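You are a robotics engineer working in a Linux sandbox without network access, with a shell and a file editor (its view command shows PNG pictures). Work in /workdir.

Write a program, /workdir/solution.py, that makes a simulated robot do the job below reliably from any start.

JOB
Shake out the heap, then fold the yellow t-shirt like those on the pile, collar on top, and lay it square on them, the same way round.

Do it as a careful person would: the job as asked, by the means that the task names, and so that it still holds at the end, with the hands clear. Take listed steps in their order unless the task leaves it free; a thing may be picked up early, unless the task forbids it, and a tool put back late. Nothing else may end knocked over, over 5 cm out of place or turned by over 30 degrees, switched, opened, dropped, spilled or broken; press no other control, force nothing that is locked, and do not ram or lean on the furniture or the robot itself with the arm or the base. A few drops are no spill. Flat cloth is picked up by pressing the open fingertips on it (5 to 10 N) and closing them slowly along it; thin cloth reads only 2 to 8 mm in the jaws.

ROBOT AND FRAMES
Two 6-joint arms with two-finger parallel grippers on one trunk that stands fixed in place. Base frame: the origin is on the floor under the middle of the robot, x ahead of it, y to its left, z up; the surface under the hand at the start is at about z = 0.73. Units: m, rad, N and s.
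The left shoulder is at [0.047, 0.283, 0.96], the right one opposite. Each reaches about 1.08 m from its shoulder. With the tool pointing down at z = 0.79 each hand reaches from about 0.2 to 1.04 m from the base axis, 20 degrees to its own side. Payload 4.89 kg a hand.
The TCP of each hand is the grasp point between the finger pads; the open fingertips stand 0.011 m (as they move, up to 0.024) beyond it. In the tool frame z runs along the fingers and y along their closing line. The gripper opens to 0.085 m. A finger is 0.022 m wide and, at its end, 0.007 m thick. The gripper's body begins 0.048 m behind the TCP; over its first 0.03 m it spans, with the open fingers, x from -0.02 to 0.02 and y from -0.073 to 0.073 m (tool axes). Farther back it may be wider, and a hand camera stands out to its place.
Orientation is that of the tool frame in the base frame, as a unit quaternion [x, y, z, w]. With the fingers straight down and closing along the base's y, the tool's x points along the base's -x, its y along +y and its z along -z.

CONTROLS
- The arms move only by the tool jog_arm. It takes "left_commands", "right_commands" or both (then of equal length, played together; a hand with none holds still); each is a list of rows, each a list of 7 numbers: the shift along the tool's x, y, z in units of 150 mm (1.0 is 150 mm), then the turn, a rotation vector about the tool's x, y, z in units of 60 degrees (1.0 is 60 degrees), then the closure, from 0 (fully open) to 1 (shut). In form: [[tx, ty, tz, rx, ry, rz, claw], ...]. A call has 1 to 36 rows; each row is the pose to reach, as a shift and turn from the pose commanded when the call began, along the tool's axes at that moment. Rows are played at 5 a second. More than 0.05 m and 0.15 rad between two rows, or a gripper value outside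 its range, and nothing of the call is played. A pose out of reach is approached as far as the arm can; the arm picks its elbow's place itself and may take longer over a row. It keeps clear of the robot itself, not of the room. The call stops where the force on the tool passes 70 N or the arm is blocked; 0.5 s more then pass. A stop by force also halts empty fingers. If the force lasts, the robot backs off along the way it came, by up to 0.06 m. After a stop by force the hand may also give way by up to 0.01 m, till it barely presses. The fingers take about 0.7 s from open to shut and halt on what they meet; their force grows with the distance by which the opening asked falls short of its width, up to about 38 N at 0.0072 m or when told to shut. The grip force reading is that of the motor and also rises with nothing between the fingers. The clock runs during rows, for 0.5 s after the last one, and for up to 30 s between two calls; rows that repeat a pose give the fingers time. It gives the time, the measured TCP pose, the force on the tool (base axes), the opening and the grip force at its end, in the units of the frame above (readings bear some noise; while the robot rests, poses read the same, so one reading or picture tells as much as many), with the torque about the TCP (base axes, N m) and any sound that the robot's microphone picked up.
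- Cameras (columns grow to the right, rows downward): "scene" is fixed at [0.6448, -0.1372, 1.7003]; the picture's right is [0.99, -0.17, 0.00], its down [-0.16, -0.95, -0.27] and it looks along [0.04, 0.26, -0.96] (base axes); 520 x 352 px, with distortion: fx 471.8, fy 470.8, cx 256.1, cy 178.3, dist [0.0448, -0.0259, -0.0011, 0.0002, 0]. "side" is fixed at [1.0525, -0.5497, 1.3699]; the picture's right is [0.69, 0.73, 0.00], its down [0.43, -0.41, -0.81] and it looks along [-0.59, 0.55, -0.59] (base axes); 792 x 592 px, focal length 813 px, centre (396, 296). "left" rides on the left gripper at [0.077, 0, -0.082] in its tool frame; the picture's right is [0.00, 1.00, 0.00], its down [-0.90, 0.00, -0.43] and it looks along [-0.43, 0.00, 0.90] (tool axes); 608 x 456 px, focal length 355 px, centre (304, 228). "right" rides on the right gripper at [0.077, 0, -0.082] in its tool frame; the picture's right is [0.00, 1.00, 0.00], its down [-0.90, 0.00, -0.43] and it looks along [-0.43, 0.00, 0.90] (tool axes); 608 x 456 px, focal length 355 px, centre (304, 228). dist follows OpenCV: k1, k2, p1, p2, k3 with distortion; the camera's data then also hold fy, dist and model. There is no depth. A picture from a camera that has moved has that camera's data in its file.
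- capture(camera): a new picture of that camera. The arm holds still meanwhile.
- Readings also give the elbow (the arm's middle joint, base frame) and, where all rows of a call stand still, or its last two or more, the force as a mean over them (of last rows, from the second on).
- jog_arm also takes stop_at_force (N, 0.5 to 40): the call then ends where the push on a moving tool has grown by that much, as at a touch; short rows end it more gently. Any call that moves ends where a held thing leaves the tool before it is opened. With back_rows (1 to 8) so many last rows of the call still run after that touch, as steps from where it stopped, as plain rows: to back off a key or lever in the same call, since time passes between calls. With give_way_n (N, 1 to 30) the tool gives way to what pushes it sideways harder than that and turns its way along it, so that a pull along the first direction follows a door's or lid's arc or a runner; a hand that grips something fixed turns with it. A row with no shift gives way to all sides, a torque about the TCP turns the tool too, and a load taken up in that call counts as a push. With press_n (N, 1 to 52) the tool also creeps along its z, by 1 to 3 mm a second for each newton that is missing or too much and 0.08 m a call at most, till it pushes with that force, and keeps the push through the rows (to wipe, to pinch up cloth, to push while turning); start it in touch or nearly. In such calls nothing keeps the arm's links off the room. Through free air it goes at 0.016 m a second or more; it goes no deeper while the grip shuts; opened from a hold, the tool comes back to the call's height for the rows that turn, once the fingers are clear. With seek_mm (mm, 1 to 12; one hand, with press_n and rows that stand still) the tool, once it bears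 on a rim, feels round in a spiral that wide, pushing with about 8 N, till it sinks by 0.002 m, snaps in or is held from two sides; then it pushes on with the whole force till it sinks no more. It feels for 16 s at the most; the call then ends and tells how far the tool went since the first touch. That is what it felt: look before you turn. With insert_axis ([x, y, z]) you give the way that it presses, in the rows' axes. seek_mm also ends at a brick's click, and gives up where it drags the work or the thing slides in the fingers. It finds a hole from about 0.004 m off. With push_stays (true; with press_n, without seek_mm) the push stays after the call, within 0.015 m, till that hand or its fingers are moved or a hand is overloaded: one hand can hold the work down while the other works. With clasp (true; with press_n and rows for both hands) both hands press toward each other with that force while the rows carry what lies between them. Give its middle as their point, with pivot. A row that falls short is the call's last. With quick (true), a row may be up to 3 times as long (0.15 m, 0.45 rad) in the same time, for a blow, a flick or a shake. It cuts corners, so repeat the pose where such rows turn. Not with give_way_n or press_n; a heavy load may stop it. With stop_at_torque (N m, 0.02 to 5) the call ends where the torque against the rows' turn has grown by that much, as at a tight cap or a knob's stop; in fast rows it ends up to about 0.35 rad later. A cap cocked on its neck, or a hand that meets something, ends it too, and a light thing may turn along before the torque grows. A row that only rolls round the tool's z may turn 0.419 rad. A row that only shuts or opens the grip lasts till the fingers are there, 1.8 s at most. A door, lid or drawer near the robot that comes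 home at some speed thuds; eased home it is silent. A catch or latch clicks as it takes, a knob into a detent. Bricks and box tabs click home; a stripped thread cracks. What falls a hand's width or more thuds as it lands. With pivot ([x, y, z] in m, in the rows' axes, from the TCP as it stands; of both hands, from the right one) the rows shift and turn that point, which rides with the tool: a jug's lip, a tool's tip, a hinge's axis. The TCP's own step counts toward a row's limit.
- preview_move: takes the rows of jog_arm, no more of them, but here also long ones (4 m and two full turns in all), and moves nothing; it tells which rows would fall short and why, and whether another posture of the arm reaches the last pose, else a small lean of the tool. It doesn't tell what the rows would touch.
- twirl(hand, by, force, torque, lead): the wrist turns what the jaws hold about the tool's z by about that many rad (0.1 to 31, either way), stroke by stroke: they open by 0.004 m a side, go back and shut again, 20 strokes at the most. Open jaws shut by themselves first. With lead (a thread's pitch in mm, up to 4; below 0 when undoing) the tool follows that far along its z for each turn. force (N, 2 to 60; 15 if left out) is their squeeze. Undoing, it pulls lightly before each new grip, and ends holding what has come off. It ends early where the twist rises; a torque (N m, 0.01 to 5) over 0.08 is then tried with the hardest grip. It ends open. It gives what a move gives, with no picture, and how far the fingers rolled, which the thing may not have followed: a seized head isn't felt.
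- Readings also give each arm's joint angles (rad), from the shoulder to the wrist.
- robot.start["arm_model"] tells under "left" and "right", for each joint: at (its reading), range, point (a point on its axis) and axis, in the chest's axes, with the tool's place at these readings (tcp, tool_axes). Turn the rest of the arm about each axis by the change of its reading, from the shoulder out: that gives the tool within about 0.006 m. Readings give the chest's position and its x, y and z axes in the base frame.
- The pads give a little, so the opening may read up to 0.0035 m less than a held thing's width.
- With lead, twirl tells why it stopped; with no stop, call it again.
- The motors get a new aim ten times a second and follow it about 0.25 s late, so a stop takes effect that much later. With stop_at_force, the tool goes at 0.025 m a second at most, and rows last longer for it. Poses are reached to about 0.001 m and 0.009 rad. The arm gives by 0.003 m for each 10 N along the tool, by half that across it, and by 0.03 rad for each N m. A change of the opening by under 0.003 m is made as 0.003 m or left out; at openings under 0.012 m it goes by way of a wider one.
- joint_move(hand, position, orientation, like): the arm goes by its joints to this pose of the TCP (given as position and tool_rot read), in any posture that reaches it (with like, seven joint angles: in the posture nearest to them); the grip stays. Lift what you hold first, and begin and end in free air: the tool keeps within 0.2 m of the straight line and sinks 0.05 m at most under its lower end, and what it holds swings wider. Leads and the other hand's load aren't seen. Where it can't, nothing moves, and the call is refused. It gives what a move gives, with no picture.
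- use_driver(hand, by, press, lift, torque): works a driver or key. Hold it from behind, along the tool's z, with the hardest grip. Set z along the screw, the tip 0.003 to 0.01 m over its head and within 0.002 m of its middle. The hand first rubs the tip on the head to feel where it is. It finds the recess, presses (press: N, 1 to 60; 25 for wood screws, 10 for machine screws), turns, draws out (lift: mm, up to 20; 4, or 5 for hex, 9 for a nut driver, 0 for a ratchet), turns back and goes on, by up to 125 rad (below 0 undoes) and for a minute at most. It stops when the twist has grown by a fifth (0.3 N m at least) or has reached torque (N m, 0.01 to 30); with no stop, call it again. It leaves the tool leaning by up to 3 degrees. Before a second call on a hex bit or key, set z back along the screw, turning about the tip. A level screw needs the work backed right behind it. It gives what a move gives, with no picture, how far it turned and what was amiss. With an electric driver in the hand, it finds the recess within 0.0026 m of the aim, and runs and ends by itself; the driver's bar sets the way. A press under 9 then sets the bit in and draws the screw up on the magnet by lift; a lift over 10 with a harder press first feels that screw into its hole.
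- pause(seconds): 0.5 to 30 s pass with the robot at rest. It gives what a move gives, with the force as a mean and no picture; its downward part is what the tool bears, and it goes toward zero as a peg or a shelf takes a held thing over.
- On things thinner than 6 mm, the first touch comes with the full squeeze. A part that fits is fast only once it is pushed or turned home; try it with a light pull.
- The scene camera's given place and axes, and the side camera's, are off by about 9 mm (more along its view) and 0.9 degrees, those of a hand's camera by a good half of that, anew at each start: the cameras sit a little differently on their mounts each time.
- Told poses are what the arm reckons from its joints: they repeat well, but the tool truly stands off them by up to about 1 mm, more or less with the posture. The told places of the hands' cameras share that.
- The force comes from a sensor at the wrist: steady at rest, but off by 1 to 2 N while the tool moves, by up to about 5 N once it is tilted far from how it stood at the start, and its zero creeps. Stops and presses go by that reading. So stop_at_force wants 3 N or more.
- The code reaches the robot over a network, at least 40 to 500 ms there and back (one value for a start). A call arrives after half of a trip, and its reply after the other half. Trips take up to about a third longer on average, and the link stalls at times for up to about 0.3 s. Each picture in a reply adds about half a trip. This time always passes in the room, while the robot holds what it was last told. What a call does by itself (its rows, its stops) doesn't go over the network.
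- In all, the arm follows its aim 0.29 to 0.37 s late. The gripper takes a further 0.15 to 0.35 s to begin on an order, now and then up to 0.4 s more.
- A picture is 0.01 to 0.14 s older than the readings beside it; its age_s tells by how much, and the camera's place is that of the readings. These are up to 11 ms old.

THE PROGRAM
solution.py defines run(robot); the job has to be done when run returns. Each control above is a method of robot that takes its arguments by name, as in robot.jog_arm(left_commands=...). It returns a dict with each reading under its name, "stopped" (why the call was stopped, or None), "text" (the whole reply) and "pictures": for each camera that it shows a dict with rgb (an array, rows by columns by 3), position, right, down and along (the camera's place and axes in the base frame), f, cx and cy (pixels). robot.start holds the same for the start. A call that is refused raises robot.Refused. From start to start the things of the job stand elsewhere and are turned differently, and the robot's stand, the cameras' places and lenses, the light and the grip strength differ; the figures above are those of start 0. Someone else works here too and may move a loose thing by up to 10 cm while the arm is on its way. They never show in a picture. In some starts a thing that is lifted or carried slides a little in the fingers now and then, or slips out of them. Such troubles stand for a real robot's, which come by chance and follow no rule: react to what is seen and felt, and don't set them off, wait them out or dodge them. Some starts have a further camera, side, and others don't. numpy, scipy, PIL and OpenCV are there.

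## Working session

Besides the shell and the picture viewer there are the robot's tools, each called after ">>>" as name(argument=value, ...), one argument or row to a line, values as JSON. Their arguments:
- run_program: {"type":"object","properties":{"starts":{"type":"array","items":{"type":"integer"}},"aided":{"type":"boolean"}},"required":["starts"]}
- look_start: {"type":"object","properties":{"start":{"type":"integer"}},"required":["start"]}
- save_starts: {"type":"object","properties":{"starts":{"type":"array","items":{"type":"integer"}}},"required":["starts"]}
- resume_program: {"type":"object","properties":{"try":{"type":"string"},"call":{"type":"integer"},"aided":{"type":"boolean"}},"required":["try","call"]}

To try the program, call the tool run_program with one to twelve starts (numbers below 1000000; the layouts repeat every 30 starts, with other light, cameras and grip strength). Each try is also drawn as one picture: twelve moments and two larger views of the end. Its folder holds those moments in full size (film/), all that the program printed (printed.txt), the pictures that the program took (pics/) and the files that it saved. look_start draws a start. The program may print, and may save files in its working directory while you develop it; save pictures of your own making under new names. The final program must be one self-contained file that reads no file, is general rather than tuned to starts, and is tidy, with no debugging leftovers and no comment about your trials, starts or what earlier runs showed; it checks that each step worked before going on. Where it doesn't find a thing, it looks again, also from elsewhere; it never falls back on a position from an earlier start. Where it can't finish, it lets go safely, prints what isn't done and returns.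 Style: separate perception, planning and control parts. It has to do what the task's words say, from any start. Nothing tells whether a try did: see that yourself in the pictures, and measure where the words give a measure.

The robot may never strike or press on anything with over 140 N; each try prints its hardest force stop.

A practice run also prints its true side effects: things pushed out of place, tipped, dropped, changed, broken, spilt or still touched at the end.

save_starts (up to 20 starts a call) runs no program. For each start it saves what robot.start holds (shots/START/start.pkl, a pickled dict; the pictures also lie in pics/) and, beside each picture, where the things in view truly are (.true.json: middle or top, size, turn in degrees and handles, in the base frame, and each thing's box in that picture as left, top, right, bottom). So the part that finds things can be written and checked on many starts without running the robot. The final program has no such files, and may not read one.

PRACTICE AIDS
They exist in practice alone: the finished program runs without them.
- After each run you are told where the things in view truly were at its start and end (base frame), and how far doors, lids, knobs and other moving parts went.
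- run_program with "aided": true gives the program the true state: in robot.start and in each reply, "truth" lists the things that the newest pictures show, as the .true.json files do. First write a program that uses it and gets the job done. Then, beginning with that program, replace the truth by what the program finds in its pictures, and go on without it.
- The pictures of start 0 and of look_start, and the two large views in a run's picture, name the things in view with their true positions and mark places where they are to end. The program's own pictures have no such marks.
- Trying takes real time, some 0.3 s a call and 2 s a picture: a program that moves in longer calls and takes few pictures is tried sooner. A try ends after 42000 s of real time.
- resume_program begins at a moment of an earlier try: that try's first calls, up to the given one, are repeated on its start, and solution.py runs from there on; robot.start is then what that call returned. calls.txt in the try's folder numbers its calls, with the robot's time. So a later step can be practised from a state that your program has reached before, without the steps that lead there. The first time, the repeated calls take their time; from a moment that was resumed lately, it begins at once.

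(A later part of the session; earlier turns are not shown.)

```bash
cd /workdir && sed -n 1,520p solution.py
```

```text
"""Shakes out a heaped T-shirt, folds it and lays it on the pile of folded ones.

The right hand's camera measures the pile and the shirt. Both hands shake the heap, spread the shirt
face down, fold its sides in and its collar's end over. One hand then tows it by a corner onto the pile.
The parts below are geometry, perception, planning and control.
"""
import contextlib
import itertools
import math

import cv2
import numpy as np
from scipy import ndimage
from scipy.optimize import least_squares
from scipy.spatial.transform import Rotation

SIDES = ("left", "right")
OUTWARD = {"left": 1.0, "right": -1.0}
TABLE = 0.73
WIDE_OPEN = 0.085


class Trouble(Exception):
    """A step cannot be done."""


class Mishap(Trouble):
    """A move went wrong, and a new look and another try may mend it."""


# ---------------------------------------------------------------- geometry
#
# A hand's pose is a row of eight numbers: the place of the fingertips (x, y, height of their
# lowest point over the table), yaw, pitch about the closing line, roll, the gap between the
# open fingers, and whether they are shut.

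X, Y, H, YAW, PITCH, ROLL, GAP, SHUT = range(8)
FINGERS_DOWN = np.diag([-1.0, 1.0, -1.0])


def vec(*values):
    return np.array(values, float)


def length(v):
    return np.linalg.norm(v, axis=-1)


def unit(v):
    return v / np.maximum(length(v), 1e-9)[..., None]


def heading(v):
    return math.atan2(v[1], v[0])


def direction(angle):
    return vec(math.cos(angle), math.sin(angle))


def left_of(v):
    return vec(-v[1], v[0])


def wrap(angle):
    return (angle + math.pi) % (2 * math.pi) - math.pi


def pose(xy, height, yaw=0.0, pitch=0.0, roll=0.0, gap=WIDE_OPEN, shut=False):
    return vec(xy[0], xy[1], height, yaw, pitch, roll, gap, shut)


def tip_offset(rot, gap):
    """From the TCP to the place that a pose names."""
    ahead = 0.024 - 0.057 * (1 - np.sqrt(1 - ((gap / 2 - 0.006) / 0.057) ** 2))
    offset = rot[..., 2] * np.asarray(ahead)[..., None]
    offset[..., 2] -= TABLE + 0.011 * abs(rot[..., 2, 0]) + (gap / 2 + 0.007) * abs(rot[..., 2, 1])
    return offset


def frames(poses):
    """TCP positions and tool rotations of poses."""
    angles = poses[..., [YAW, ROLL, PITCH]] * vec(1, 1, -1)
    rot = Rotation.from_euler("ZXY", angles.reshape(-1, 3)).as_matrix() @ FINGERS_DOWN
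    rot = rot.reshape(poses.shape[:-1] + (3, 3))
    return poses[..., :3] - tip_offset(rot, poses[..., GAP]), rot


def pose_of(tcp, rot, like):
    """The pose of a measured tool frame, with the grip and the full turns of `like`."""
    yaw, roll, pitch = Rotation.from_matrix(rot @ FINGERS_DOWN).as_euler("ZXY")
    place = tcp + tip_offset(rot, like[GAP])
    return vec(*place, like[YAW] + wrap(yaw - like[YAW]), -pitch, roll, like[GAP], like[SHUT])


def subdivide(ways, step, turn):
    """Fills in poses so that no hand shifts or turns by more than this between two of them."""
    out = {side: [way[0]] for side, way in ways.items()}
    for i in range(1, len(next(iter(ways.values())))):
        legs = {side: way[i] - way[i - 1] for side, way in ways.items()}
        turns = [length(leg[YAW:GAP]) for leg in legs.values()]
        shifts = [length(leg[:YAW]) for leg in legs.values()]
        count = max(1, math.ceil(max(max(shifts) / step, max(turns) / turn) - 1e-6))
        for side, leg in legs.items():
            for k in range(1, count + 1):
                between = ways[side][i - 1] + leg * k / count
                between[SHUT] = ways[side][i][SHUT]
                out[side].append(between)
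    return {side: np.array(way) for side, way in out.items()}


# ---------------------------------------------------------------- perception: pictures

class Chart:
    """A square raster on a level plane; rows run along `axis`, columns to the left of it."""

    def __init__(self, centre, half, cell=0.002, axis=(1.0, 0.0)):
        self.centre, self.cell = np.asarray(centre[:2], float), cell
        self.axes = np.array([axis, left_of(axis)], float)
        self.middle = round(half / cell)
        self.points = self.place(np.moveaxis(np.indices((2 * self.middle + 1,) * 2), 0, -1))

    def place(self, cells):
        return self.centre + (cells - self.middle) * self.cell @ self.axes

    def cell_of(self, xy):
        return (xy - self.centre) @ self.axes.T / self.cell + self.middle


class View:
    """A picture of a hand's camera, with the camera's place corrected by `mount`."""

    def __init__(self, picture, mount=np.zeros(6)):
        self.picture = picture
        self.rgb = cv2.GaussianBlur(picture["rgb"].astype(np.float32), (0, 0), 0.7)
        self.focal, self.middle = picture["f"], vec(picture["cx"], picture["cy"])
        self.remount(mount)
        self.yellow = yellow_cloth(self.rgb)
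        red, green, blue = np.moveaxis(self.rgb, -1, 0)
        paleness = (np.maximum(green, blue) + 4) / (red + 1)
        self.red = paleness < 0.85 * np.median(np.append(paleness[self.yellow], 0.85))

    def remount(self, mount):
        told = np.array([self.picture[name] for name in ("right", "down", "along")], float)
        self.position = self.picture["position"] + mount[:3] @ told
        self.axes = Rotation.from_rotvec(mount[3:]).as_matrix().T @ told

    def project(self, points):
        seen = (points - self.position) @ self.axes.T
        return self.middle + self.focal * seen[..., :2] / np.maximum(seen[..., 2:], 1e-3)

    def pixels(self, xy, height):
        return self.project(np.concatenate([xy, np.full(xy.shape[:-1] + (1,), TABLE + height)], -1))

    def fingers(self):
        """Where the hand's own fingers may hide the table."""
        (tcp, rot), half = self.picture["tool"], self.picture["opening"] / 2
        further = (WIDE_OPEN / 2 - half) * 0.4
        mask = np.zeros(self.yellow.shape, np.uint8)
        for side in (-1, 1):
            for box in (((-0.011, 0.011), (half, half + 0.008), (-0.03, 0.011 + further)),
                        ((-0.02, 0.02), (half - 0.007, half + 0.033), (-0.07, further - 0.022))):
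                corners = tcp + (np.array(list(itertools.product(*box))) * vec(1, side, 1)) @ rot.T
                cv2.fillConvexPoly(mask, cv2.convexHull(self.project(corners).astype(np.int32)), 1)
        return grow(mask, 10) & ~self.yellow

    def ray(self, pixel):
        return unit((pixel - self.middle) / self.focal @ self.axes[:2] + self.axes[2])

    def flat(self, image, chart, height):
        """The image as it would lie on the chart, at this height over the table."""
        where = np.clip(self.pixels(chart.points, height), -9, 9999).astype(np.float32)
        laid = cv2.remap(image.astype(np.float32), where, None, cv2.INTER_LINEAR)
        return laid > 0.5 if image.dtype == bool else laid


def yellow_cloth(rgb):
    """The strongly yellow pixels, and the bright ones that glare has paled but that are less red than wood."""
    red, green, blue = np.moveaxis(rgb, -1, 0)
    yellowness, redness = np.array([np.minimum(red, green) - blue, red - green]) / (red + green + blue + 12)
    strongest_near = cv2.dilate(cv2.GaussianBlur(yellowness, (0, 0), 1.5), disc(5))
    paled = (yellowness > np.maximum(0.8 * strongest_near, 0.1)) & (yellowness > redness + 0.075) & (green > 90)
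    return ((yellowness > 0.16) | paled) & (green > 0.66 * red)


def disc(radius):
    return cv2.getStructuringElement(cv2.MORPH_ELLIPSE, (2 * radius + 1,) * 2)


def grow(mask, radius):
    return cv2.dilate(mask.astype(np.uint8), disc(radius)) > 0


def shrink(mask, radius):
    return cv2.erode(mask.astype(np.uint8), disc(radius)) > 0


def parts(mask, least=1):
    """The connected parts of a mask, the largest first."""
    labels, _ = ndimage.label(mask)
    sizes = np.bincount(labels.ravel())[1:]
    return (labels == i + 1 for i in np.argsort(-sizes) if sizes[i] >= least)


def largest_parts(mask, count=1):
    return sum(itertools.islice(parts(mask), count), np.zeros(mask.shape, int)) > 0


def outline(mask, chart):
    contours, _ = cv2.findContours(mask.astype(np.uint8), cv2.RETR_EXTERNAL, cv2.CHAIN_APPROX_NONE)
    return chart.place(max(contours, key=len)[:, 0, ::-1].astype(float))


class Blob:
    """A patch of yellow cloth, laid out on a chart."""

    def __init__(self, mask, chart, whole=True):
        self.mask, self.chart, self.whole = mask, chart, whole
        self.points = chart.points[mask]
        self.centre = self.points.mean(0)
        self.area = len(self.points) * chart.cell ** 2
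        self.rim = outline(mask, chart)
        _, (first, second), angle = cv2.minAreaRect((self.rim * 1000).astype(np.float32))
        self.axis = direction(math.radians(angle + (90 if second > first else 0)))
        self.length, self.width = max(first, second) / 1000, min(first, second) / 1000
        self.fill = self.area / max(self.length * self.width, 1e-6)


def yellow_blobs(views, chart, height):
    """The patches of cloth on which all views agree, the largest first."""
    cloth, unseen = np.ones((2,) + chart.points.shape[:2], bool)
    for view in views:
        seen = view.flat(~view.fingers(), chart, height)
        cloth &= view.flat(view.yellow, chart, height) | ~seen
        unseen &= ~seen
    cloth = ndimage.binary_fill_holes(grow(shrink(cloth & ~unseen, 1), 1))
    return [Blob(part, chart, not (grow(part, 2) & unseen).any()) for part in parts(cloth, 0.004 / chart.cell ** 2)]


def blob_near(views, xy, height, half=0.4, cell=0.002):
    """The patch of cloth nearest to xy, or None."""
    blobs = yellow_blobs(views, Chart(xy, half, cell), height)
    return min(blobs, key=lambda blob: length(blob.centre - xy), default=None)


def outline_shift(view, blob, xy):
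    """How far the outline round xy now lies from where the blob has it."""
    chart = Chart(xy, 0.09)
    seen = shrink(view.flat(~view.fingers(), chart, 0.005), 3)
    cloth = view.flat(view.yellow, chart, 0.005)
    if not cloth.any():
        return math.inf
    from_edge = ndimage.distance_transform_edt(cloth) + ndimage.distance_transform_edt(~cloth)
    cells = tuple(chart.cell_of(blob.rim[length(blob.rim - xy) < 0.06]).round().astype(int).T)
    shifts = from_edge[cells][seen[cells]] * chart.cell
    return float(np.percentile(shifts, 70)) if len(shifts) > 10 else 0.0


# ---------------------------------------------------------------- perception: the pile and the table

class Box:
    """A rectangle on the table: middle, direction of its length, length, width and height."""

    def __init__(self, centre, axis, size, height=0.0):
        self.centre, self.axis, self.height = centre, axis, height
        self.length, self.width = size
        self.across = left_of(axis)

    def at(self, along, across=0.0):
        return self.centre + along * self.axis + across * self.across

    def local(self, points):
        return (points - self.centre) @ np.array([self.axis, self.across]).T

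    def corners(self, margin=0.0):
        return np.array([self.at(a * (self.length / 2 + margin), b * (self.width / 2 + margin))
                         for a, b in ((1, 1), (1, -1), (-1, -1), (-1, 1))])

    def distance(self, points):
        """How far the points lie outside; below zero inside."""
        return (abs(self.local(points)) - vec(self.length, self.width) / 2).max(-1)

    def placed(self, spot, xy, angle):
        """The box turned to this heading, with its own point `spot` at xy."""
        axis = direction(angle)
        return Box(xy - spot[0] * axis - spot[1] * left_of(axis), axis, (self.length, self.width), self.height)


def tint(rgb):
    """Red against green and blue, whatever the light's strength."""
    return np.ascontiguousarray(rgb[..., 0] / (rgb.sum(-1) + 10), np.float32)


def track_pattern(views, xy, height):
    """Finds the pattern that the first view shows round xy in each view; gives pixels and scores."""
    small, large = Chart(xy, 0.05, 0.001), Chart(xy, 0.085, 0.001)
    pattern = tint(views[0].flat(views[0].rgb, small, height))
    pixels, scores = [], []
    for view in views:
        match = cv2.matchTemplate(tint(view.flat(view.rgb, large, height)), pattern, cv2.TM_CCOEFF_NORMED)
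        peak = match > match.max() - 0.03
        cell = vec(*ndimage.center_of_mass((match - match.max() + 0.03) * peak))
        pixels.append(view.pixels(large.place(cell + small.middle), height))
        scores.append(match.max())
    return np.array(pixels), np.array(scores)


def calibrate(views, xy, height):
    """From views of the pile's top: the camera's error on its mount, the top's height, the misfit."""
    mount, spread = np.zeros(6), vec(0.005, 0.005, 0.005, 0.008, 0.008, 0.008)

    def misfit(guess):
        for view in views:
            view.remount(guess[:6])
        seen = np.array([view.project(guess[6:]) for view in views])
        return np.concatenate([(seen - pixels)[scores > 0.6].ravel() / 0.4, guess[:6] / spread])

    for _ in range(3):
        pixels, scores = track_pattern(views, xy, height)
        fit = least_squares(misfit, vec(*mount, *xy, TABLE + height), x_scale=0.01)
        worst = 0.4 * abs(misfit(fit.x)[:-6]).max() if (scores > 0.6).sum() >= 4 else math.inf
        mount, xy, height = fit.x[:6], fit.x[6:8], float(np.clip(fit.x[8] - TABLE, 0, 0.2))
    return mount, height, worst


def straight_sides(rim, axis):
    """The rectangle through the middle stretches of an outline's sides, its length along about `axis`."""
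    turn = math.radians(cv2.minAreaRect((rim * 1000).astype(np.float32))[2]) - heading(axis)
    box = Box(rim.mean(0), direction(heading(axis) + wrap(4 * turn) / 4), (0, 0))
    for _ in range(3):
        local = box.local(rim)
        low, high = local.min(0), local.max(0)
        local -= (low + high) / 2
        tilts, edges = [], np.zeros((2, 2))
        for normal, (end, sign) in itertools.product((0, 1), enumerate((-1, 1))):
            middle = abs(local[:, 1 - normal]) < 0.36 * (high - low)[1 - normal]
            side = local[middle & (sign * local[:, normal] > 0)]
            side = side[abs(side[:, normal] - np.median(side[:, normal])) < 0.15 * (high - low).min()]
            edges[normal, end] = sign * np.percentile(sign * side[:, normal], 60 if normal else 80)
            tilts.append(np.polyfit(side[:, 1 - normal], side[:, normal], 1)[0] * (1 if normal else -1))
        turn = math.atan(np.dot(tilts, (0.15, 0.15, 0.35, 0.35)))
        centre = box.at(*((low + high) / 2 + edges.mean(1)))
        box = Box(centre, direction(heading(box.axis) + turn), edges[:, 1] - edges[:, 0])
    return box


def seam_strength(view, centre, axis, height):
    """How much stitching shows on the yellow cloth in a collar-sized field."""
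    chart = Chart(centre, 0.05, 0.001, axis)
    shade = np.log(view.flat(view.rgb, chart, height)[..., 1] + 5)
    cloth = shrink(view.flat(view.yellow, chart, height), 6) & (abs(np.arange(101) - 50) < 18)[:, None]
    grooves = cv2.GaussianBlur(shade, (0, 0), 5) - cv2.GaussianBlur(shade, (0, 0), 1.2)
    return float(np.percentile(grooves[cloth], 95)) if cloth.sum() > 300 else 0.0


def collar_first(box, view):
    """The box turned so that its axis points to the end where the collar shows."""
    ends = [seam_strength(view, box.at(sign * (box.length / 2 - 0.02)), box.axis, box.height) for sign in (1, -1)]
    return box.placed((0, 0), box.centre, heading(box.axis) + math.pi * (ends[1] > ends[0]))


def pile_top(views, xy, height):
    """The top of the pile, with its axis toward the collar; None if it is not in full view."""
    blob = blob_near(views, xy, height - 0.008, 0.25, 0.001)
    if blob is None or not blob.whole or blob.fill < 0.84:
        return None
    box = straight_sides(blob.rim, blob.axis)
    box.height = height
    return collar_first(box, views[0])


def table_top(views, beside):
    """The outline of the surface that has the colour found round the box `beside`."""
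    chart = Chart((0.7, -0.3), 0.9, 0.005)
    gap = beside.distance(chart.points)
    top = np.zeros(gap.shape, bool)
    for view in views:
        rgb, seen = view.flat(view.rgb, chart, 0), view.flat(~view.fingers(), chart, 0)
        hue = rgb / (rgb.sum(-1, keepdims=True) + 1)
        known = seen & (shrink(top, 4) | ((gap > 0.06) & (gap < 0.1))) & ~view.flat(view.yellow, chart, 0)
        if known.sum() > 50:
            top |= seen & (length(hue - np.median(hue[known], 0)) < 0.017)
    top = grow(largest_parts(shrink(top, 3)), 3)
    return cv2.convexHull(outline(top, chart).astype(np.float32))[:, 0]


# ---------------------------------------------------------------- perception: the shirt

def farthest_ends(blob):
    """The two corners of a heap that lie farthest apart, each with the way into the cloth from it."""
    hull = cv2.convexHull(blob.rim.astype(np.float32))[:, 0].astype(float)
    apart = length(hull[:, None] - hull)
    tips = hull[list(np.unravel_index(apart.argmax(), apart.shape))]
    return [(tip, unit(blob.points[length(blob.points - tip) < 0.04].mean(0) - tip)) for tip in tips]


def find_hem(blob, outward):
    """The ends of the straight edge that faces about this way, its left one first; or None."""
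    best = None
    for angle in np.radians(np.arange(-40, 41, 1.0)):
        normal = direction(heading(outward) + angle)
        depth = blob.rim @ normal
        edge = blob.rim[depth > depth.max() - 0.012]
        if best is None or len(edge) > len(best[0]):
            best = (edge, normal)
    edge, normal = best
    slope = np.polyfit(edge @ left_of(normal), edge @ normal, 1)[0]
    hem = Box(edge.mean(0), direction(heading(normal) - math.atan(slope)), (0, 0))
    rim = hem.local(blob.rim)
    near = rim[rim[:, 0] > -0.035]
    ends = []
    for sign in (1, -1):
        across = np.percentile(sign * near[:, 1], 97) * sign
        ends.append(hem.at(np.percentile(near[abs(near[:, 1] - across) < 0.035, 0], 90), across))
    return np.array(ends) if 0.26 < length(ends[0] - ends[1]) < 0.38 else None


def extent(box, blob, along, sign, band=0.012):
    """How far the cloth reaches to one side of the box's axis, at this place along it."""
    points = box.local(blob.rim)
    across = sign * points[abs(points[:, 0] - along) < band, 1]
    return float(np.median(across[across > across.max() - 0.03])) if len(across) else 0.0


def centred(box, blob, stations):
    """The box shifted and turned onto the line through the cloth's middles at these places along it."""
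    middles = [(extent(box, blob, u, 1, 0.004) - extent(box, blob, u, -1, 0.004)) / 2 for u in stations]
    slope, offset = np.polyfit(stations, middles, 1)
    return box.placed((0, 0), box.at(0, offset), heading(box.axis) + math.atan(slope))


def spread_shirt(blob, hem):
    """The body of a shirt that lies open, as a box whose axis runs from the hem to the collar."""
    foot, axis = hem.mean(0), left_of(unit(hem[0] - hem[1]))
    top = np.percentile((blob.rim - foot) @ axis, 96)
    body = Box(foot + axis * top / 2, axis, (top, length(hem[0] - hem[1])))
    return centred(body, blob, vec(0.04, 0.1, 0.16, top - 0.04, top - 0.025) - top / 2)


def lies_open(shirt, blob):
    """Whether the shirt's body shows in its full length and width."""
    return shirt.length > 1.17 * shirt.width and blob.area > 0.96 * shirt.length * shirt.width


def sleeve_reach(shirt, blob, sign):
    """How far the cloth of one side stands out beyond the body."""
    return (sign * shirt.local(blob.rim)[:, 1]).max() - shirt.width / 2


def follow(box, before, after, sign):
    """The box moved as that side of the outline, which is to have kept its shape, has moved."""
    old, new = box.local(before.rim), box.local(after.rim)
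    local = old[sign * old[:, 1] > 0.03][::4]
    ends = [(rim[:, 0].min() + rim[:, 0].max()) / 2 for rim in (old, new)]
    sides = [sign * (sign * rim[abs(rim[:, 0] - end + 0.1) < 0.02, 1]).max(initial=-1)
             for rim, end in zip((old, new), ends)]
    box = box.placed((0, 0), box.at(ends[1] - ends[0], sides[1] - sides[0]), heading(box.axis))
    for _ in range(20):
        gaps = length((box.centre + local @ np.array([box.axis, box.across]))[:, None] - after.rim)
        good = gaps.min(1) <= np.percentile(gaps.min(1), 85)
        a, b = local[good], after.rim[gaps.argmin(1)[good]]
        (c, s), (t, d) = (a - a.mean(0)).T @ (b - b.mean(0))
        box = box.placed(a.mean(0), b.mean(0), math.atan2(s - t, c + d))
    return box


def shoulder(strip, blob, sign, inset):
    """The point of the strip's end, in its frame, that lies this far in from the shoulder's corner."""
    rim = strip.local(blob.rim) * vec(1, sign)
    corner = rim[(rim @ direction(1.0)).argmax()]
    across = rim[abs(rim[:, 0] - corner[0] + 0.022) < 0.004, 1].max() - inset
    return vec(rim[abs(rim[:, 1] - across) < 0.004, 0].max(), sign * across)


def chest_print(view, xy, axis, height):
    """The print nearest to xy as a box with about this axis, and the place of its red dot; or None."""
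    chart = Chart(xy, 0.24, 0.001)
    cloth, red = (view.flat(mask, chart, height) for mask in (view.yellow, view.red))
    ink = shrink(grow(ndimage.binary_fill_holes(cloth) & ~cloth, 4), 4)
    prints = [(straight_sides(outline(part, chart), axis), chart.points[part & red].mean(0))
              for part in parts(ink, 1500) if (part & red).sum() > 15]
    return min(prints, key=lambda found: length(found[1] - xy), default=None)


def dot_bearing(view, grip, distance, expected):
    """The heading from a held point to the print's red dot, this far from it on the cloth; or None."""
    bearings = []
    for dot in parts(view.red, 40):
        ray, offset = view.ray(vec(*ndimage.center_of_mass(dot))[::-1]), grip - view.position
        depth = ray @ offset + math.sqrt(max(0.0, (ray @ offset) ** 2 - offset @ offset + distance ** 2))
        if 0.007 < max(dot.any(0).sum(), dot.any(1).sum()) * depth / view.focal < 0.024:
            bearings.append(wrap(heading(depth * ray - offset) - expected))
    nearest = min(bearings, key=abs, default=math.pi)
    return expected + nearest if abs(nearest) < 0.55 else None


def is_neat(packet, blob, pile):
    """Whether a folded shirt is about square and of the pile's size."""
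    return blob.fill > 0.8 and max(abs(packet.length - pile.length), abs(packet.width - pile.width)) < 0.04


def off_square(packet, pile):
    """How far the packet's worst corner lies from where it would be if it lay square on the pile."""
    square = packet.placed((0, 0), pile.centre, heading(pile.axis))
    return abs(pile.local(packet.corners()) - pile.local(square.corners())).max()


# ---------------------------------------------------------------- planning: the arms' postures

SHOULDERS = {"left": vec(0.06, 0.42, 0.96), "right": vec(0.06, -0.42, 0.96)}  # where each arm swings and lifts
UPPER_ARM, FOREARM = 0.425, 0.392
LINK_RADII = vec(0.06, 0.06, 0.045, 0.042, 0.042, 0.043, 0.02, 0.016, 0.022)
ARM_GAP = 0.04
PITCHES = np.arange(-1.2, 1.21, 0.15)


def skeleton(side, poses):
    """The links as line pieces (start, end), and how far the poses stay inside the arm's limits."""
    tcp, rot = frames(poses)
    x, y, z = rot[..., 0], rot[..., 1], rot[..., 2]
```

```bash
cd /workdir && cmp solution.py tmp/sol035.py && echo same && sed -n 520,930p solution.py
```

```text
same
    x, y, z = rot[..., 0], rot[..., 1], rot[..., 2]
    up = vec(0, 0, 1)
    shoulder = SHOULDERS[side]
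    hand_joint = tcp - 0.242 * z
    offset = hand_joint - shoulder
    radius = np.maximum(length(offset[..., :2]), 0.135)
    swing = np.arctan2(offset[..., 1], offset[..., 0]) + OUTWARD[side] * np.arcsin(0.134 / radius)
    ahead = np.stack([np.cos(swing), np.sin(swing), 0 * swing], -1)
    left = np.cross(up, ahead)
    inner = -OUTWARD[side] * left
    axis = np.cross(z, left)
    clear_of_singularity = length(axis)
    axis = unit(axis)
    wrist_outer = hand_joint - 0.1 * axis
    wrist = wrist_outer - 0.127 * inner
    out, rise = ((wrist - shoulder) * ahead).sum(-1), wrist[..., 2] - shoulder[2]
    span = np.maximum(np.hypot(out, rise), 1e-6)
    bend = np.clip((UPPER_ARM ** 2 + span ** 2 - FOREARM ** 2) / (2 * UPPER_ARM * span), -1, 1)
    lift = (np.arctan2(rise, out) + np.arccos(bend))[..., None]
    elbow = shoulder + UPPER_ARM * (np.cos(lift) * ahead + np.sin(lift) * up)
    links = [(shoulder + 0.138 * inner, elbow + 0.138 * inner), (elbow + 0.16 * inner, elbow),
             (elbow, wrist), (wrist - 0.02 * inner, wrist_outer),
             (wrist_outer - 0.02 * axis, hand_joint), (hand_joint - 0.025 * z, tcp - 0.085 * z),
             (tcp - 0.075 * z - 0.055 * y, tcp - 0.075 * z + 0.055 * y),
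             (tcp - 0.05 * z, tcp + 0.012 * z),
             (tcp - 0.1 * z + 0.04 * x, tcp - 0.095 * z + 0.08 * x)]
    starts, ends = (np.stack([link[i] for link in links], -2) for i in (0, 1))
    last_joint = np.arctan2((np.cross(-axis, x) * z).sum(-1), (-axis * x).sum(-1))
    last_joint += 2 * math.pi * np.round((swing - poses[..., YAW] - last_joint) / (2 * math.pi))
    over_table = np.minimum(starts[..., 2], ends[..., 2]) - LINK_RADII - TABLE
    before_chest = np.maximum(ends[..., 0] - 0.19, abs(ends[..., 1]) - 0.55) - LINK_RADII
    limits = [0.805 - span, span - 0.22, radius - 0.2, 0.2 * (2.95 - abs(last_joint)), before_chest[..., 2:].min(-1),
              0.2 * (clear_of_singularity - 0.35), np.delete(over_table, -2, -1).min(-1) - 0.004]
    return starts, ends, np.min(limits, 0)


def arm_gap(left, right):
    """The least distance between the two arms' links, less the gap that they are to keep."""
    a, b = left[0][..., :, None, :], right[0][..., None, :, :]
    da, db, r = left[1][..., :, None, :] - a, right[1][..., None, :, :] - b, a - b
    aa, bb, ab = (da * da).sum(-1), (db * db).sum(-1), (da * db).sum(-1)
    ar, br = (da * r).sum(-1), (db * r).sum(-1)
    s = np.clip((ab * br - ar * bb) / np.maximum(aa * bb - ab * ab, 1e-12), 0, 1)
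    t = np.clip((ab * s + br) / bb, 0, 1)
    s = np.clip((ab * t - ar) / aa, 0, 1)
    gaps = length(r + s[..., None] * da - t[..., None] * db) - LINK_RADII[:, None] - LINK_RADII
    return gaps.min((-1, -2)) - ARM_GAP


def leeway(ways):
    """By how much (m) both arms keep inside their limits and clear of each other along these ways."""
    fine = subdivide(ways, 0.05, 0.2)
    left, right = (skeleton(side, fine[side][1:]) for side in SIDES)
    return min(left[2].min(), right[2].min(), arm_gap(left, right).min())


def parked(side, y=0.0):
    """A waiting pose out of the way of work that goes on round this y."""
    out = OUTWARD[side]
    return pose((0.5, out * max(0.3, out * y + 0.5)), 0.28, -out * 0.6, 0.1, gap=0.05)


def drawn_in(side, way):
    """The way, drawn toward the shoulder between its ends where it would overstretch the arm."""
    inward = np.zeros(way.shape)
    inward[1:-1, :H] = unit(SHOULDERS[side][:2] - way[1:-1, :H])
    options = way + np.arange(0, 0.11, 0.01)[:, None, None] * inward
    return options[np.minimum(skeleton(side, options)[2], 0.005).argmax(0), np.arange(len(way))]


def plan_travel(now, goals):
    """Ways for both empty hands to their goals: together or, where they would meet, in turn."""
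    goals = {**now, **goals}
    rest = {side: parked(side, (now[side][Y] + goals[side][Y]) / 2) for side in SIDES}
    middles = [[]] + [[{**now, side: goals[side]}] for side in SIDES]
    for side, other in (SIDES, SIDES[::-1]):
        middles.append([{side: rest[side], other: goals[other]}])
        middles.append([{**now, side: rest[side]}, {side: rest[side], other: goals[other]}])
    middles.append([rest])
    options = []
    for middle in middles:
        ways = {side: np.array([stop[side] for stop in [now, *middle, goals]]) for side in SIDES}
        ways = {side: drawn_in(side, way) for side, way in subdivide(ways, 0.085, 0.25).items()}
        options.append((leeway(ways), ways))
        at_ends = min(leeway({s: w[[i, i]] for s, w in ways.items()}) for i in (0, -1))
        if options[-1][0] >= min(0.0, at_ends - 0.003):
            break
    margin, ways = max(options, key=lambda option: option[0])
    if margin < -0.025:
        raise Trouble("the arms have no clear way")
    return {side: way[1:] for side, way in ways.items()}


def posture_options(side, way, either_way):
    """The way at every pitch, with the hand facing as given or either way round; and each pose's price."""
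    for half_turns in range(-2, 3, 1 if either_way else 2):
        sign = -1.0 if half_turns % 2 else 1.0
        poses = np.repeat(way[:, None], len(PITCHES), 1)
        poses[..., YAW] += half_turns * math.pi
        poses[..., ROLL] *= sign
        poses[..., PITCH] = PITCHES
        links = skeleton(side, poses)
        if abs(poses[..., YAW]).max() < 4.5 and links[2].max(1).min() > -0.04:
            yield poses, links, (PITCHES - sign * way[:, PITCH, None]) ** 2 + shortfall_price(links[2])


def shortfall_price(margin):
    return 12 * np.maximum(0.02 - margin, 0) + 300 * np.maximum(-margin, 0)


def cheapest_chain(prices, steps, weights):
    """The cheapest sequence of states, given each one's price and the weighted price of changing."""
    total, links = prices[0], []
    for price, weight in zip(prices[1:], weights):
        arriving = total[:, None] + weight * steps
        links.append(arriving.argmin(0))
        total = arriving.min(0) + price
    chain = [int(total.argmin())]
    for link in reversed(links):
        chain.append(int(link[chain[-1]]))
    return total.min(), np.array(chain[::-1])


def plan_postures(ways, now, either_way):
    """Chooses how each hand faces and pitches along its way; gives the price and the ways."""
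    ways = subdivide(ways, 0.08, 0.3)
    count = np.arange(len(next(iter(ways.values()))))
    weights = 0.3 / (0.001 + np.max([length(np.diff(way[:, :YAW], axis=0)) for way in ways.values()], 0))
    change = (PITCHES[:, None] - PITCHES) ** 2
    best = (math.inf, None)
    for options in itertools.product(*(list(posture_options(s, w, either_way)) for s, w in ways.items())):
        if len(options) == 1:
            price, chain = cheapest_chain(options[0][2], change, weights)
            chains = [chain]
        else:
            (_, first, first_price), (_, second, second_price) = options
            gaps = arm_gap([part[:, :, None] for part in first], [part[:, None] for part in second])
            prices = first_price[:, :, None] + second_price[:, None] + shortfall_price(gaps)
            steps = change[:, None, :, None] + change[None, :, None, :]
            price, chain = cheapest_chain(prices.reshape(len(count), -1), steps.reshape(prices[0].size, -1), weights)
            chains = divmod(chain, len(PITCHES))
        chosen = {side: option[0][count, chain] for side, option, chain in zip(ways, options, chains)}
        price += sum(0.1 * abs(way[0, YAW] - now[side][YAW]) for side, way in chosen.items())
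        if price < best[0]:
            best = (price, chosen)
    return best


def plan_hands(ways, now, sides=SIDES, either_way=True):
    """Shares one or two ways out among the hands; gives a way for each hand used."""
    ways = [np.array(way) for way in ways]
    for way in ways:
        way[:, YAW] = np.unwrap(way[:, YAW])
    orders = itertools.permutations(sides, len(ways))
    _, plan = min((plan_postures(dict(zip(order, ways)), now, either_way) for order in orders), key=lambda p: p[0])
    if plan is None or (len(plan) == 2 and leeway(plan) < -0.03):
        raise Trouble("the cloth is out of the arms' reach")
    return plan


def camera_pose(xy, distance, yaw, pitch, up=0.26, aside=0.0):
    """The pose in which a hand's camera has xy this far off, and so far up and right in its picture."""
    aimed = pose((0, 0), 0, yaw, pitch)
    tcp, rot = frames(aimed)
    sight = rot @ unit(vec(-0.43, 0, 0.9) + up * vec(0.9, 0, 0.43) + vec(0, aside, 0))
    aimed[:YAW] = vec(*xy, TABLE) - distance * sight - tcp - rot @ vec(0.077, 0, -0.082)
    return aimed


def plan_look(xy, distance, yaws=(0.0,), pitch=-0.15, up=0.18, aside=0.0):
    """The right hand's pose to look at xy, leaning no more than its reach demands."""
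    options = np.array([camera_pose(xy, distance, yaw, pitch + lean, up, aside)
                        for lean in sorted(np.arange(-0.8, 0.9, 0.05), key=abs) for yaw in yaws])
    return options[np.minimum(skeleton("right", options)[2], 0.01).argmax()]


# ---------------------------------------------------------------- planning: the cloth's ways

HOVER = 0.075                       # height of the fingertips before they go down to pinch
SHIRT_LENGTH = 0.4                  # rough length of the open shirt, for how high to hang it
TONGUES = vec(0.175, 0.145, 0.205)  # likely distances from the towing hand to where the shirt turns
TOW_LEAN = 0.25                     # the towing hand's roll toward its way
TOW_PEAK = 0.08                     # its greatest height over the pile
TOW_SLOPE = 0.85                    # how steeply it comes down at the end
TOW_DRIFT = 0.075                   # how far the shirt turns as it settles
TOW_LAG = 0.08                      # how far it lags in its turn when its print hangs out of sight
HELD_IN = 0.017                     # how far inside the corner it is held


class Layout:
    """Where on the table the shirt is laid, so that it lies clear and both arms reach it.

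    The shaken shirt is laid from `line` away from the robot. Then it is spread with the middle of
    its hem at `foot`, facing `angle`. The first fold draws it by `pull` toward the robot."""

    def __init__(self, table, pile):
        near, left = table[:, 0].min(), table[:, 1].max()
        clear = pile.corners(0.025)[:, 1].max()
        self.line = vec(max(near + 0.08, 0.42), min(left - 0.27, max(0.0, clear + 0.26)))
        angle, pull, x, y = (grid.ravel() for grid in np.meshgrid(
            np.radians([90, 85, 80, 75, 70]), [0.0, 0.08, 0.12], near + np.arange(0.23, 0.5, 0.01),
            left - np.arange(0.03, 0.3, 0.01)))

        def places(*points):
            down, out, pulled = np.array(points).T[..., None]
            out = out - pulled * pull
            return np.stack([x - down * np.cos(angle) + out * np.sin(angle),
                             y - down * np.sin(angle) - out * np.cos(angle)], -1)

        lying = places((0, -0.16, 0), (0.3, -0.22, 0), (0.38, -0.1, 0), (0.3, 0.22, 0), (0.41, 0.07, 0),
                       (-0.02, -0.09, 1), (0.38, -0.09, 1))
        grips = {"left": places((0, 0.15, 1), (0.37, -0.08, 1), (0.33, -0.15, 0), (0, -0.15, 0)),
                 "right": places((0, 0.12, 0), (-0.03, 0.08, 1), (0.3, 0.21, 1), (0.3, -0.21, 1))}
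        spans = np.concatenate([length(grips[side] - SHOULDERS[side][:2]) for side in SIDES])
        room = np.minimum(np.minimum(lying[..., 0] - near, left - lying[..., 1]), lying[..., 1] - clear).min(0)
        stretch = np.maximum(spans - 0.84, 0) + np.maximum(0.36 - spans, 0)
        price = (10 * np.maximum(0.025 - room, 0) + np.maximum(0.05 - room, 0) + 20 * (stretch ** 2).sum(0)
                 + 0.1 * spans.max(0) + 0.9 * pull + 0.1 * angle)
        best = price.argmin()
        self.foot, self.angle, self.pull = vec(x[best], y[best]), angle[best], pull[best]

    def pull_needed(self, shirt):
        pull = self.pull + (shirt.at(-shirt.length / 2) - self.foot) @ shirt.across
        return pull if self.pull and pull > 0.03 else 0.0


def raised(row, rise):
    return row + rise * np.eye(8)[H]


def pinch(xy, closing, gap, height=0.0, pitch=0.0, hover=HOVER):
    """Down onto the cloth with open fingers, which then shut along the direction `closing`."""
    down = pose(xy, height, heading(closing) - math.pi / 2, pitch, 0.0, gap)
    return [raised(down, rise) for rise in (hover, 0.022, 0.006, 0.0, 0.0)] + [down + np.eye(8)[SHUT]]


def release(last, back=0.03):
    """Opens the fingers and draws them off the cloth along their own line, parting them so that none clings."""
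    opened = last * (1 - np.eye(8)[SHUT])
    drawn = opened.copy()
    drawn[:YAW] -= back * frames(last)[1][:, 2]
    drawn[GAP] *= 1.3
    return [opened, drawn, raised(drawn, 0.06) + 0.015 * np.eye(8)[GAP]]


def stroke_out(last, outward):
    """Opens the fingers and strokes the edge that they held flat."""
    return [last * (1 - np.eye(8)[SHUT])] + [
        pose(last[:H] + far * outward, height, last[YAW], last[PITCH], 0.3 * last[ROLL], gap)
        for far, height, gap in ((0.012, 0.008, 0.026), (0.055, 0.008, 0.042), (0.055, 0.088, 0.06))]


def taut(middle, angle, half, height, pitch, rolls=(0.0, 0.0)):
    """Two hands that face each other with the cloth between them, their fingers closing along `angle`."""
    across = left_of(direction(angle))
    return [pose(middle + sign * half * across, height, angle - sign * math.pi / 2, pitch, sign * roll, 0.03, True)
            for sign, roll in zip((1, -1), rolls)]


def carried(grips, stages):
    """The two hands' ways from their pinches through these stages to the release."""
    return [[*grip, *poses, *release(poses[-1])] for grip, poses in zip(grips, zip(*stages))]


def shake_ways(ends, line):
    """Takes the heap by two ends, lifts and stretches it, and lays it with the held line at `line`."""
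    grips = [pinch(tip + 0.022 * inward, left_of(inward), 0.042, -0.0005, 0.25, hover=0.17) for tip, inward in ends]
    middle, half = (ends[0][0] + ends[1][0]) / 2, 0.47 * SHIRT_LENGTH
    angle = heading(ends[0][0] - ends[1][0]) - math.pi / 2
    return carried(grips, [
        taut(middle, angle, 0.11, 0.05, 0.3), taut(middle, angle / 2, 0.15, 0.18, 0.45),
        taut(line + vec(0.3, 0), 0, half, 0.37, 0.7), taut(line + vec(0.33, 0), 0, half, 0.29, 0.7),
        taut(line + vec(0.03, 0), 0, half, 0.03, 0.6), taut(line, 0, half, 0.012, 0.6)])


def spread_ways(hem, layout):
    """Hangs the shirt up by its hem's corners and lays it down flat, the hem last."""
    across = unit(hem[0] - hem[1])
    inward, half = left_of(across), length(hem[0] - hem[1]) / 2 - 0.011
    grips = [pinch(corner + 0.028 * inward - sign * 0.011 * across, -sign * inward, 0.04, -0.0005, 0.3)
             for corner, sign in zip(hem, (1, -1))]
    start, middle, ahead = heading(-inward), hem.mean(0), direction(layout.angle)
    angle, rolls, drop = start + wrap(layout.angle - start), vec(-0.8, 0.3), SHIRT_LENGTH - 0.02
    line = layout.foot - 0.025 * ahead
    landing = line - (drop + 0.02) * ahead
    return carried(grips, [
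        taut(middle + 0.04 * inward, start, half, 0.04, 0.3), taut(middle + 0.12 * inward, start, half, 0.2, 0.4),
        taut((middle + 0.25 * inward + landing) / 2, start + 0.35 * (angle - start), half, drop + 0.04, 0.4, rolls / 3),
        taut(landing + 0.01 * ahead, angle, half, drop + 0.05, 0.4, rolls),
        taut(landing, angle, half, drop, 0.4, rolls),
        taut(line - 0.04 * ahead, angle, half, 0.04, 0.4), taut(line, angle, half, 0.006, 0.3)])


def sleeve_way(shirt, sign):
    """Strokes a sleeve that lies on the back out over the side."""
    yaw = heading(shirt.axis) - math.pi / 2
    return [pose(shirt.at(0.17 * shirt.length, sign * (shirt.width / 2 + out)), height, yaw, gap=0.035)
            for out, height in ((-0.09, HOVER), (-0.09, 0.007), (-0.05, 0.007), (0.0, 0.014), (0.08, 0.009),
                                (0.08, HOVER))]


def fold_way(grip, toward, depth, gap, press, land, arch, pitch, points, pull=0.0, hover=HOVER):
    """Pinches the cloth at `grip`, draws it back by `pull`, and lays it over a crease `depth` further in."""
    way = pinch(grip, toward, gap, press, pitch, hover)
    yaw, start, flap = way[0][YAW], grip - pull * toward, depth - gap / 2
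    if pull:
        way += [pose(xy, 0.012, yaw, pitch, 0, gap, True) for xy in (grip - 0.01 * toward, start)]
    for part in np.arange(1, points + 1) / points:
        angle = math.pi * part
        way.append(pose(start + toward * flap * (1 - math.cos(angle)), arch * flap * math.sin(angle) + land * part,
                        yaw, pitch, -0.7 * part ** 1.5, 0.022, True))
    return way


def side_fold_ways(shirt, blob, sign, width, pull):
    """Lays the hem's corner and the sleeve of one side onto the back, as far as they still stick out.

    A short sleeve is pleated and is pinched nearer its root; a long one has slack, which a pull draws out.
    The second side makes up for a first that lies too wide."""
    rim, crease = shirt.local(blob.rim) * vec(1, sign), width / 2 - 0.005
    hem = np.append(rim[abs(rim[:, 1] - shirt.width / 2 + 0.025) < 0.015, 0], 0.0)
    corner = float(np.clip(np.percentile(hem, 3) + shirt.length / 2, -0.006, 0.02)) + 0.016 - shirt.length / 2
    upper = rim[rim[:, 0] > 0]
    reach = upper @ vec(0.15, 0.99)
    sleeve = upper[reach > reach.max() - 0.004, 0].mean() - 0.003
    slack = np.interp(sleeve_reach(shirt, blob, sign), (0.043, 0.055), (-0.002, 0.002 + 0.12 * pull))
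    ways = []
    for along, further, press, land, facing in ((corner, 0.004, -0.001, 0.008, 1), (sleeve, slack, 0.0, 0.012, -1)):
        out = extent(shirt, blob, along, sign, 0.008) - 0.01
        if sign > 0:
            further += np.clip(extent(shirt, blob, along, -1, 0.008) - width / 2 - 0.01, 0, 0.02)
        if out > crease + 0.03:
            way = fold_way(shirt.at(along, sign * out), -sign * shirt.across, out - crease + further, 0.03, press,
                           land, 0.65, 0.2 * facing * sign, 6, pull)
            ways.append(way + release(way[-1]))
    return ways


def cross_fold_ways(strip, blob, size):
    """Lays the collar's end of the strip over the hem's, so that the collar's part gets this length."""
    crease = np.percentile(strip.local(blob.rim)[:, 0], 98) - size - 0.03
    ways = []
    for sign in (1, -1):
        along, across = shoulder(strip, blob, sign, 0.018) - vec(0.025, 0)
        way = fold_way(strip.at(along, across), -strip.axis, along - crease, 0.035, 0.0, 0.012, 0.6, -0.3 * sign, 8,
                       hover=0.045)
        ways.append(way + stroke_out(way[-1], 0.3 * sign * strip.across - strip.axis))
    return ways


def distance_to_go(way):
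    return np.append(np.cumsum(length(np.diff(way[:, :H], axis=0))[::-1])[::-1], 0.0)


class Tow:
    """Drawing the folded shirt by a corner of its crease, like a trailer, till it lies on the pile.

    The shirt turns as if on an axle some way behind the grip; as that tongue's length is known only
    roughly, the track is chosen to serve for several."""

    def __init__(self, packet, pile, sign):
        self.packet, self.pile = packet, pile
        self.spot = vec(HELD_IN - packet.length / 2, sign * (packet.width / 2 - HELD_IN))
        self.grip = packet.at(*self.spot)
        self.trail = heading(packet.centre - self.grip)
        self.drift = TOW_DRIFT if length(packet.centre - pile.centre) > 0.04 else 0.0
        legs = int(np.clip(length(packet.centre - pile.centre) / 0.03, 3, 12))
        bounds = np.array([(0.005, 1.6)] + [(-0.8, 0.8)] * legs).T
        guess = vec(length(packet.centre - pile.centre) + 0.01, *np.zeros(legs))
        self.steering = least_squares(self.misfit, guess, bounds=bounds, max_nfev=40, ftol=1e-4).x
        end = self.track(self.steering)[-1]
        self.outcome = packet.placed(self.spot, end[:2], heading(packet.axis) + end[2] + self.drift - self.trail)

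    def track(self, steering):
        """For a length and the angles of pull: the grip's places, each with the trail for each tongue."""
        step = steering[0] / len(steering[1:])
        rows = [vec(*self.grip, *np.full(len(TONGUES), self.trail))]
        for angle in steering[1:]:
            back = rows[-1][2] + angle
            trails = back + 2 * np.arctan(np.tan((rows[-1][2:] - back) / 2) * np.exp(-step / TONGUES))
            rows.append(vec(*(rows[-1][:2] - step * direction(back)), *trails))
        return np.array(rows)

    def poses(self, track):
        """The hand stays steep enough to see the print, tilts for more reach, and leans to lay the corner down.

        It is highest while the shirt's tail climbs the pile, which a flat pull would drag along."""
        top, places, trails, to_go = self.pile.height, track[:, :2], track[:, 2], distance_to_go(track)
        from_pile = np.minimum.accumulate(self.pile.distance(places))
        heights = np.interp(from_pile, (-0.055, 0.03, 0.15), (top + TOW_PEAK, top + 0.03, 0.03))
        heights = np.minimum(heights, top + 0.013 + TOW_SLOPE * to_go)
        out = places - SHOULDERS["right"][:2]
        tilts, bearings = np.interp(length(out), (0.7, 0.9), (0, 0.8)), trails - np.arctan2(out[:, 1], out[:, 0])
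        pitches = tilts * np.sin(bearings)
        rolls = np.interp(to_go, (0, 0.05), (0.6, TOW_LEAN)) - tilts * np.maximum(-np.cos(bearings), 0)
        return np.array([pose(xy, height, trail - math.pi / 2, pitch, roll, 0.035, True)
                         for xy, height, trail, pitch, roll in zip(places, heights, trails, pitches, rolls)])

    def misfit(self, steering):
        """Off the pile, sharp steering (which skews the shirt if it comes late), a long track, poor reach."""
        track = self.track(steering)
        place, trails = track[-1, :2], track[-1, 2:] + self.drift
        centres = place + length(self.spot) * np.stack([np.cos(trails), np.sin(trails)], -1)
        turns = wrap(trails - self.trail + heading(self.packet.axis) - heading(self.pile.axis))
        late = np.exp(-distance_to_go(track)[1:] / 0.1)
        errors = [(centres - self.pile.at(0.005, -0.004)).ravel() / 0.005, turns / 0.05,
                  (0.8 + 2 * late) * steering[1:], 1.5 * np.diff(steering[1:]), steering[:1] / 0.4]
        if self.pile.distance(self.grip) > 0:
            errors.append(np.maximum(0.015 - skeleton("right", self.poses(track))[2][1:], 0) / 0.003)
        return np.concatenate(errors)
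```

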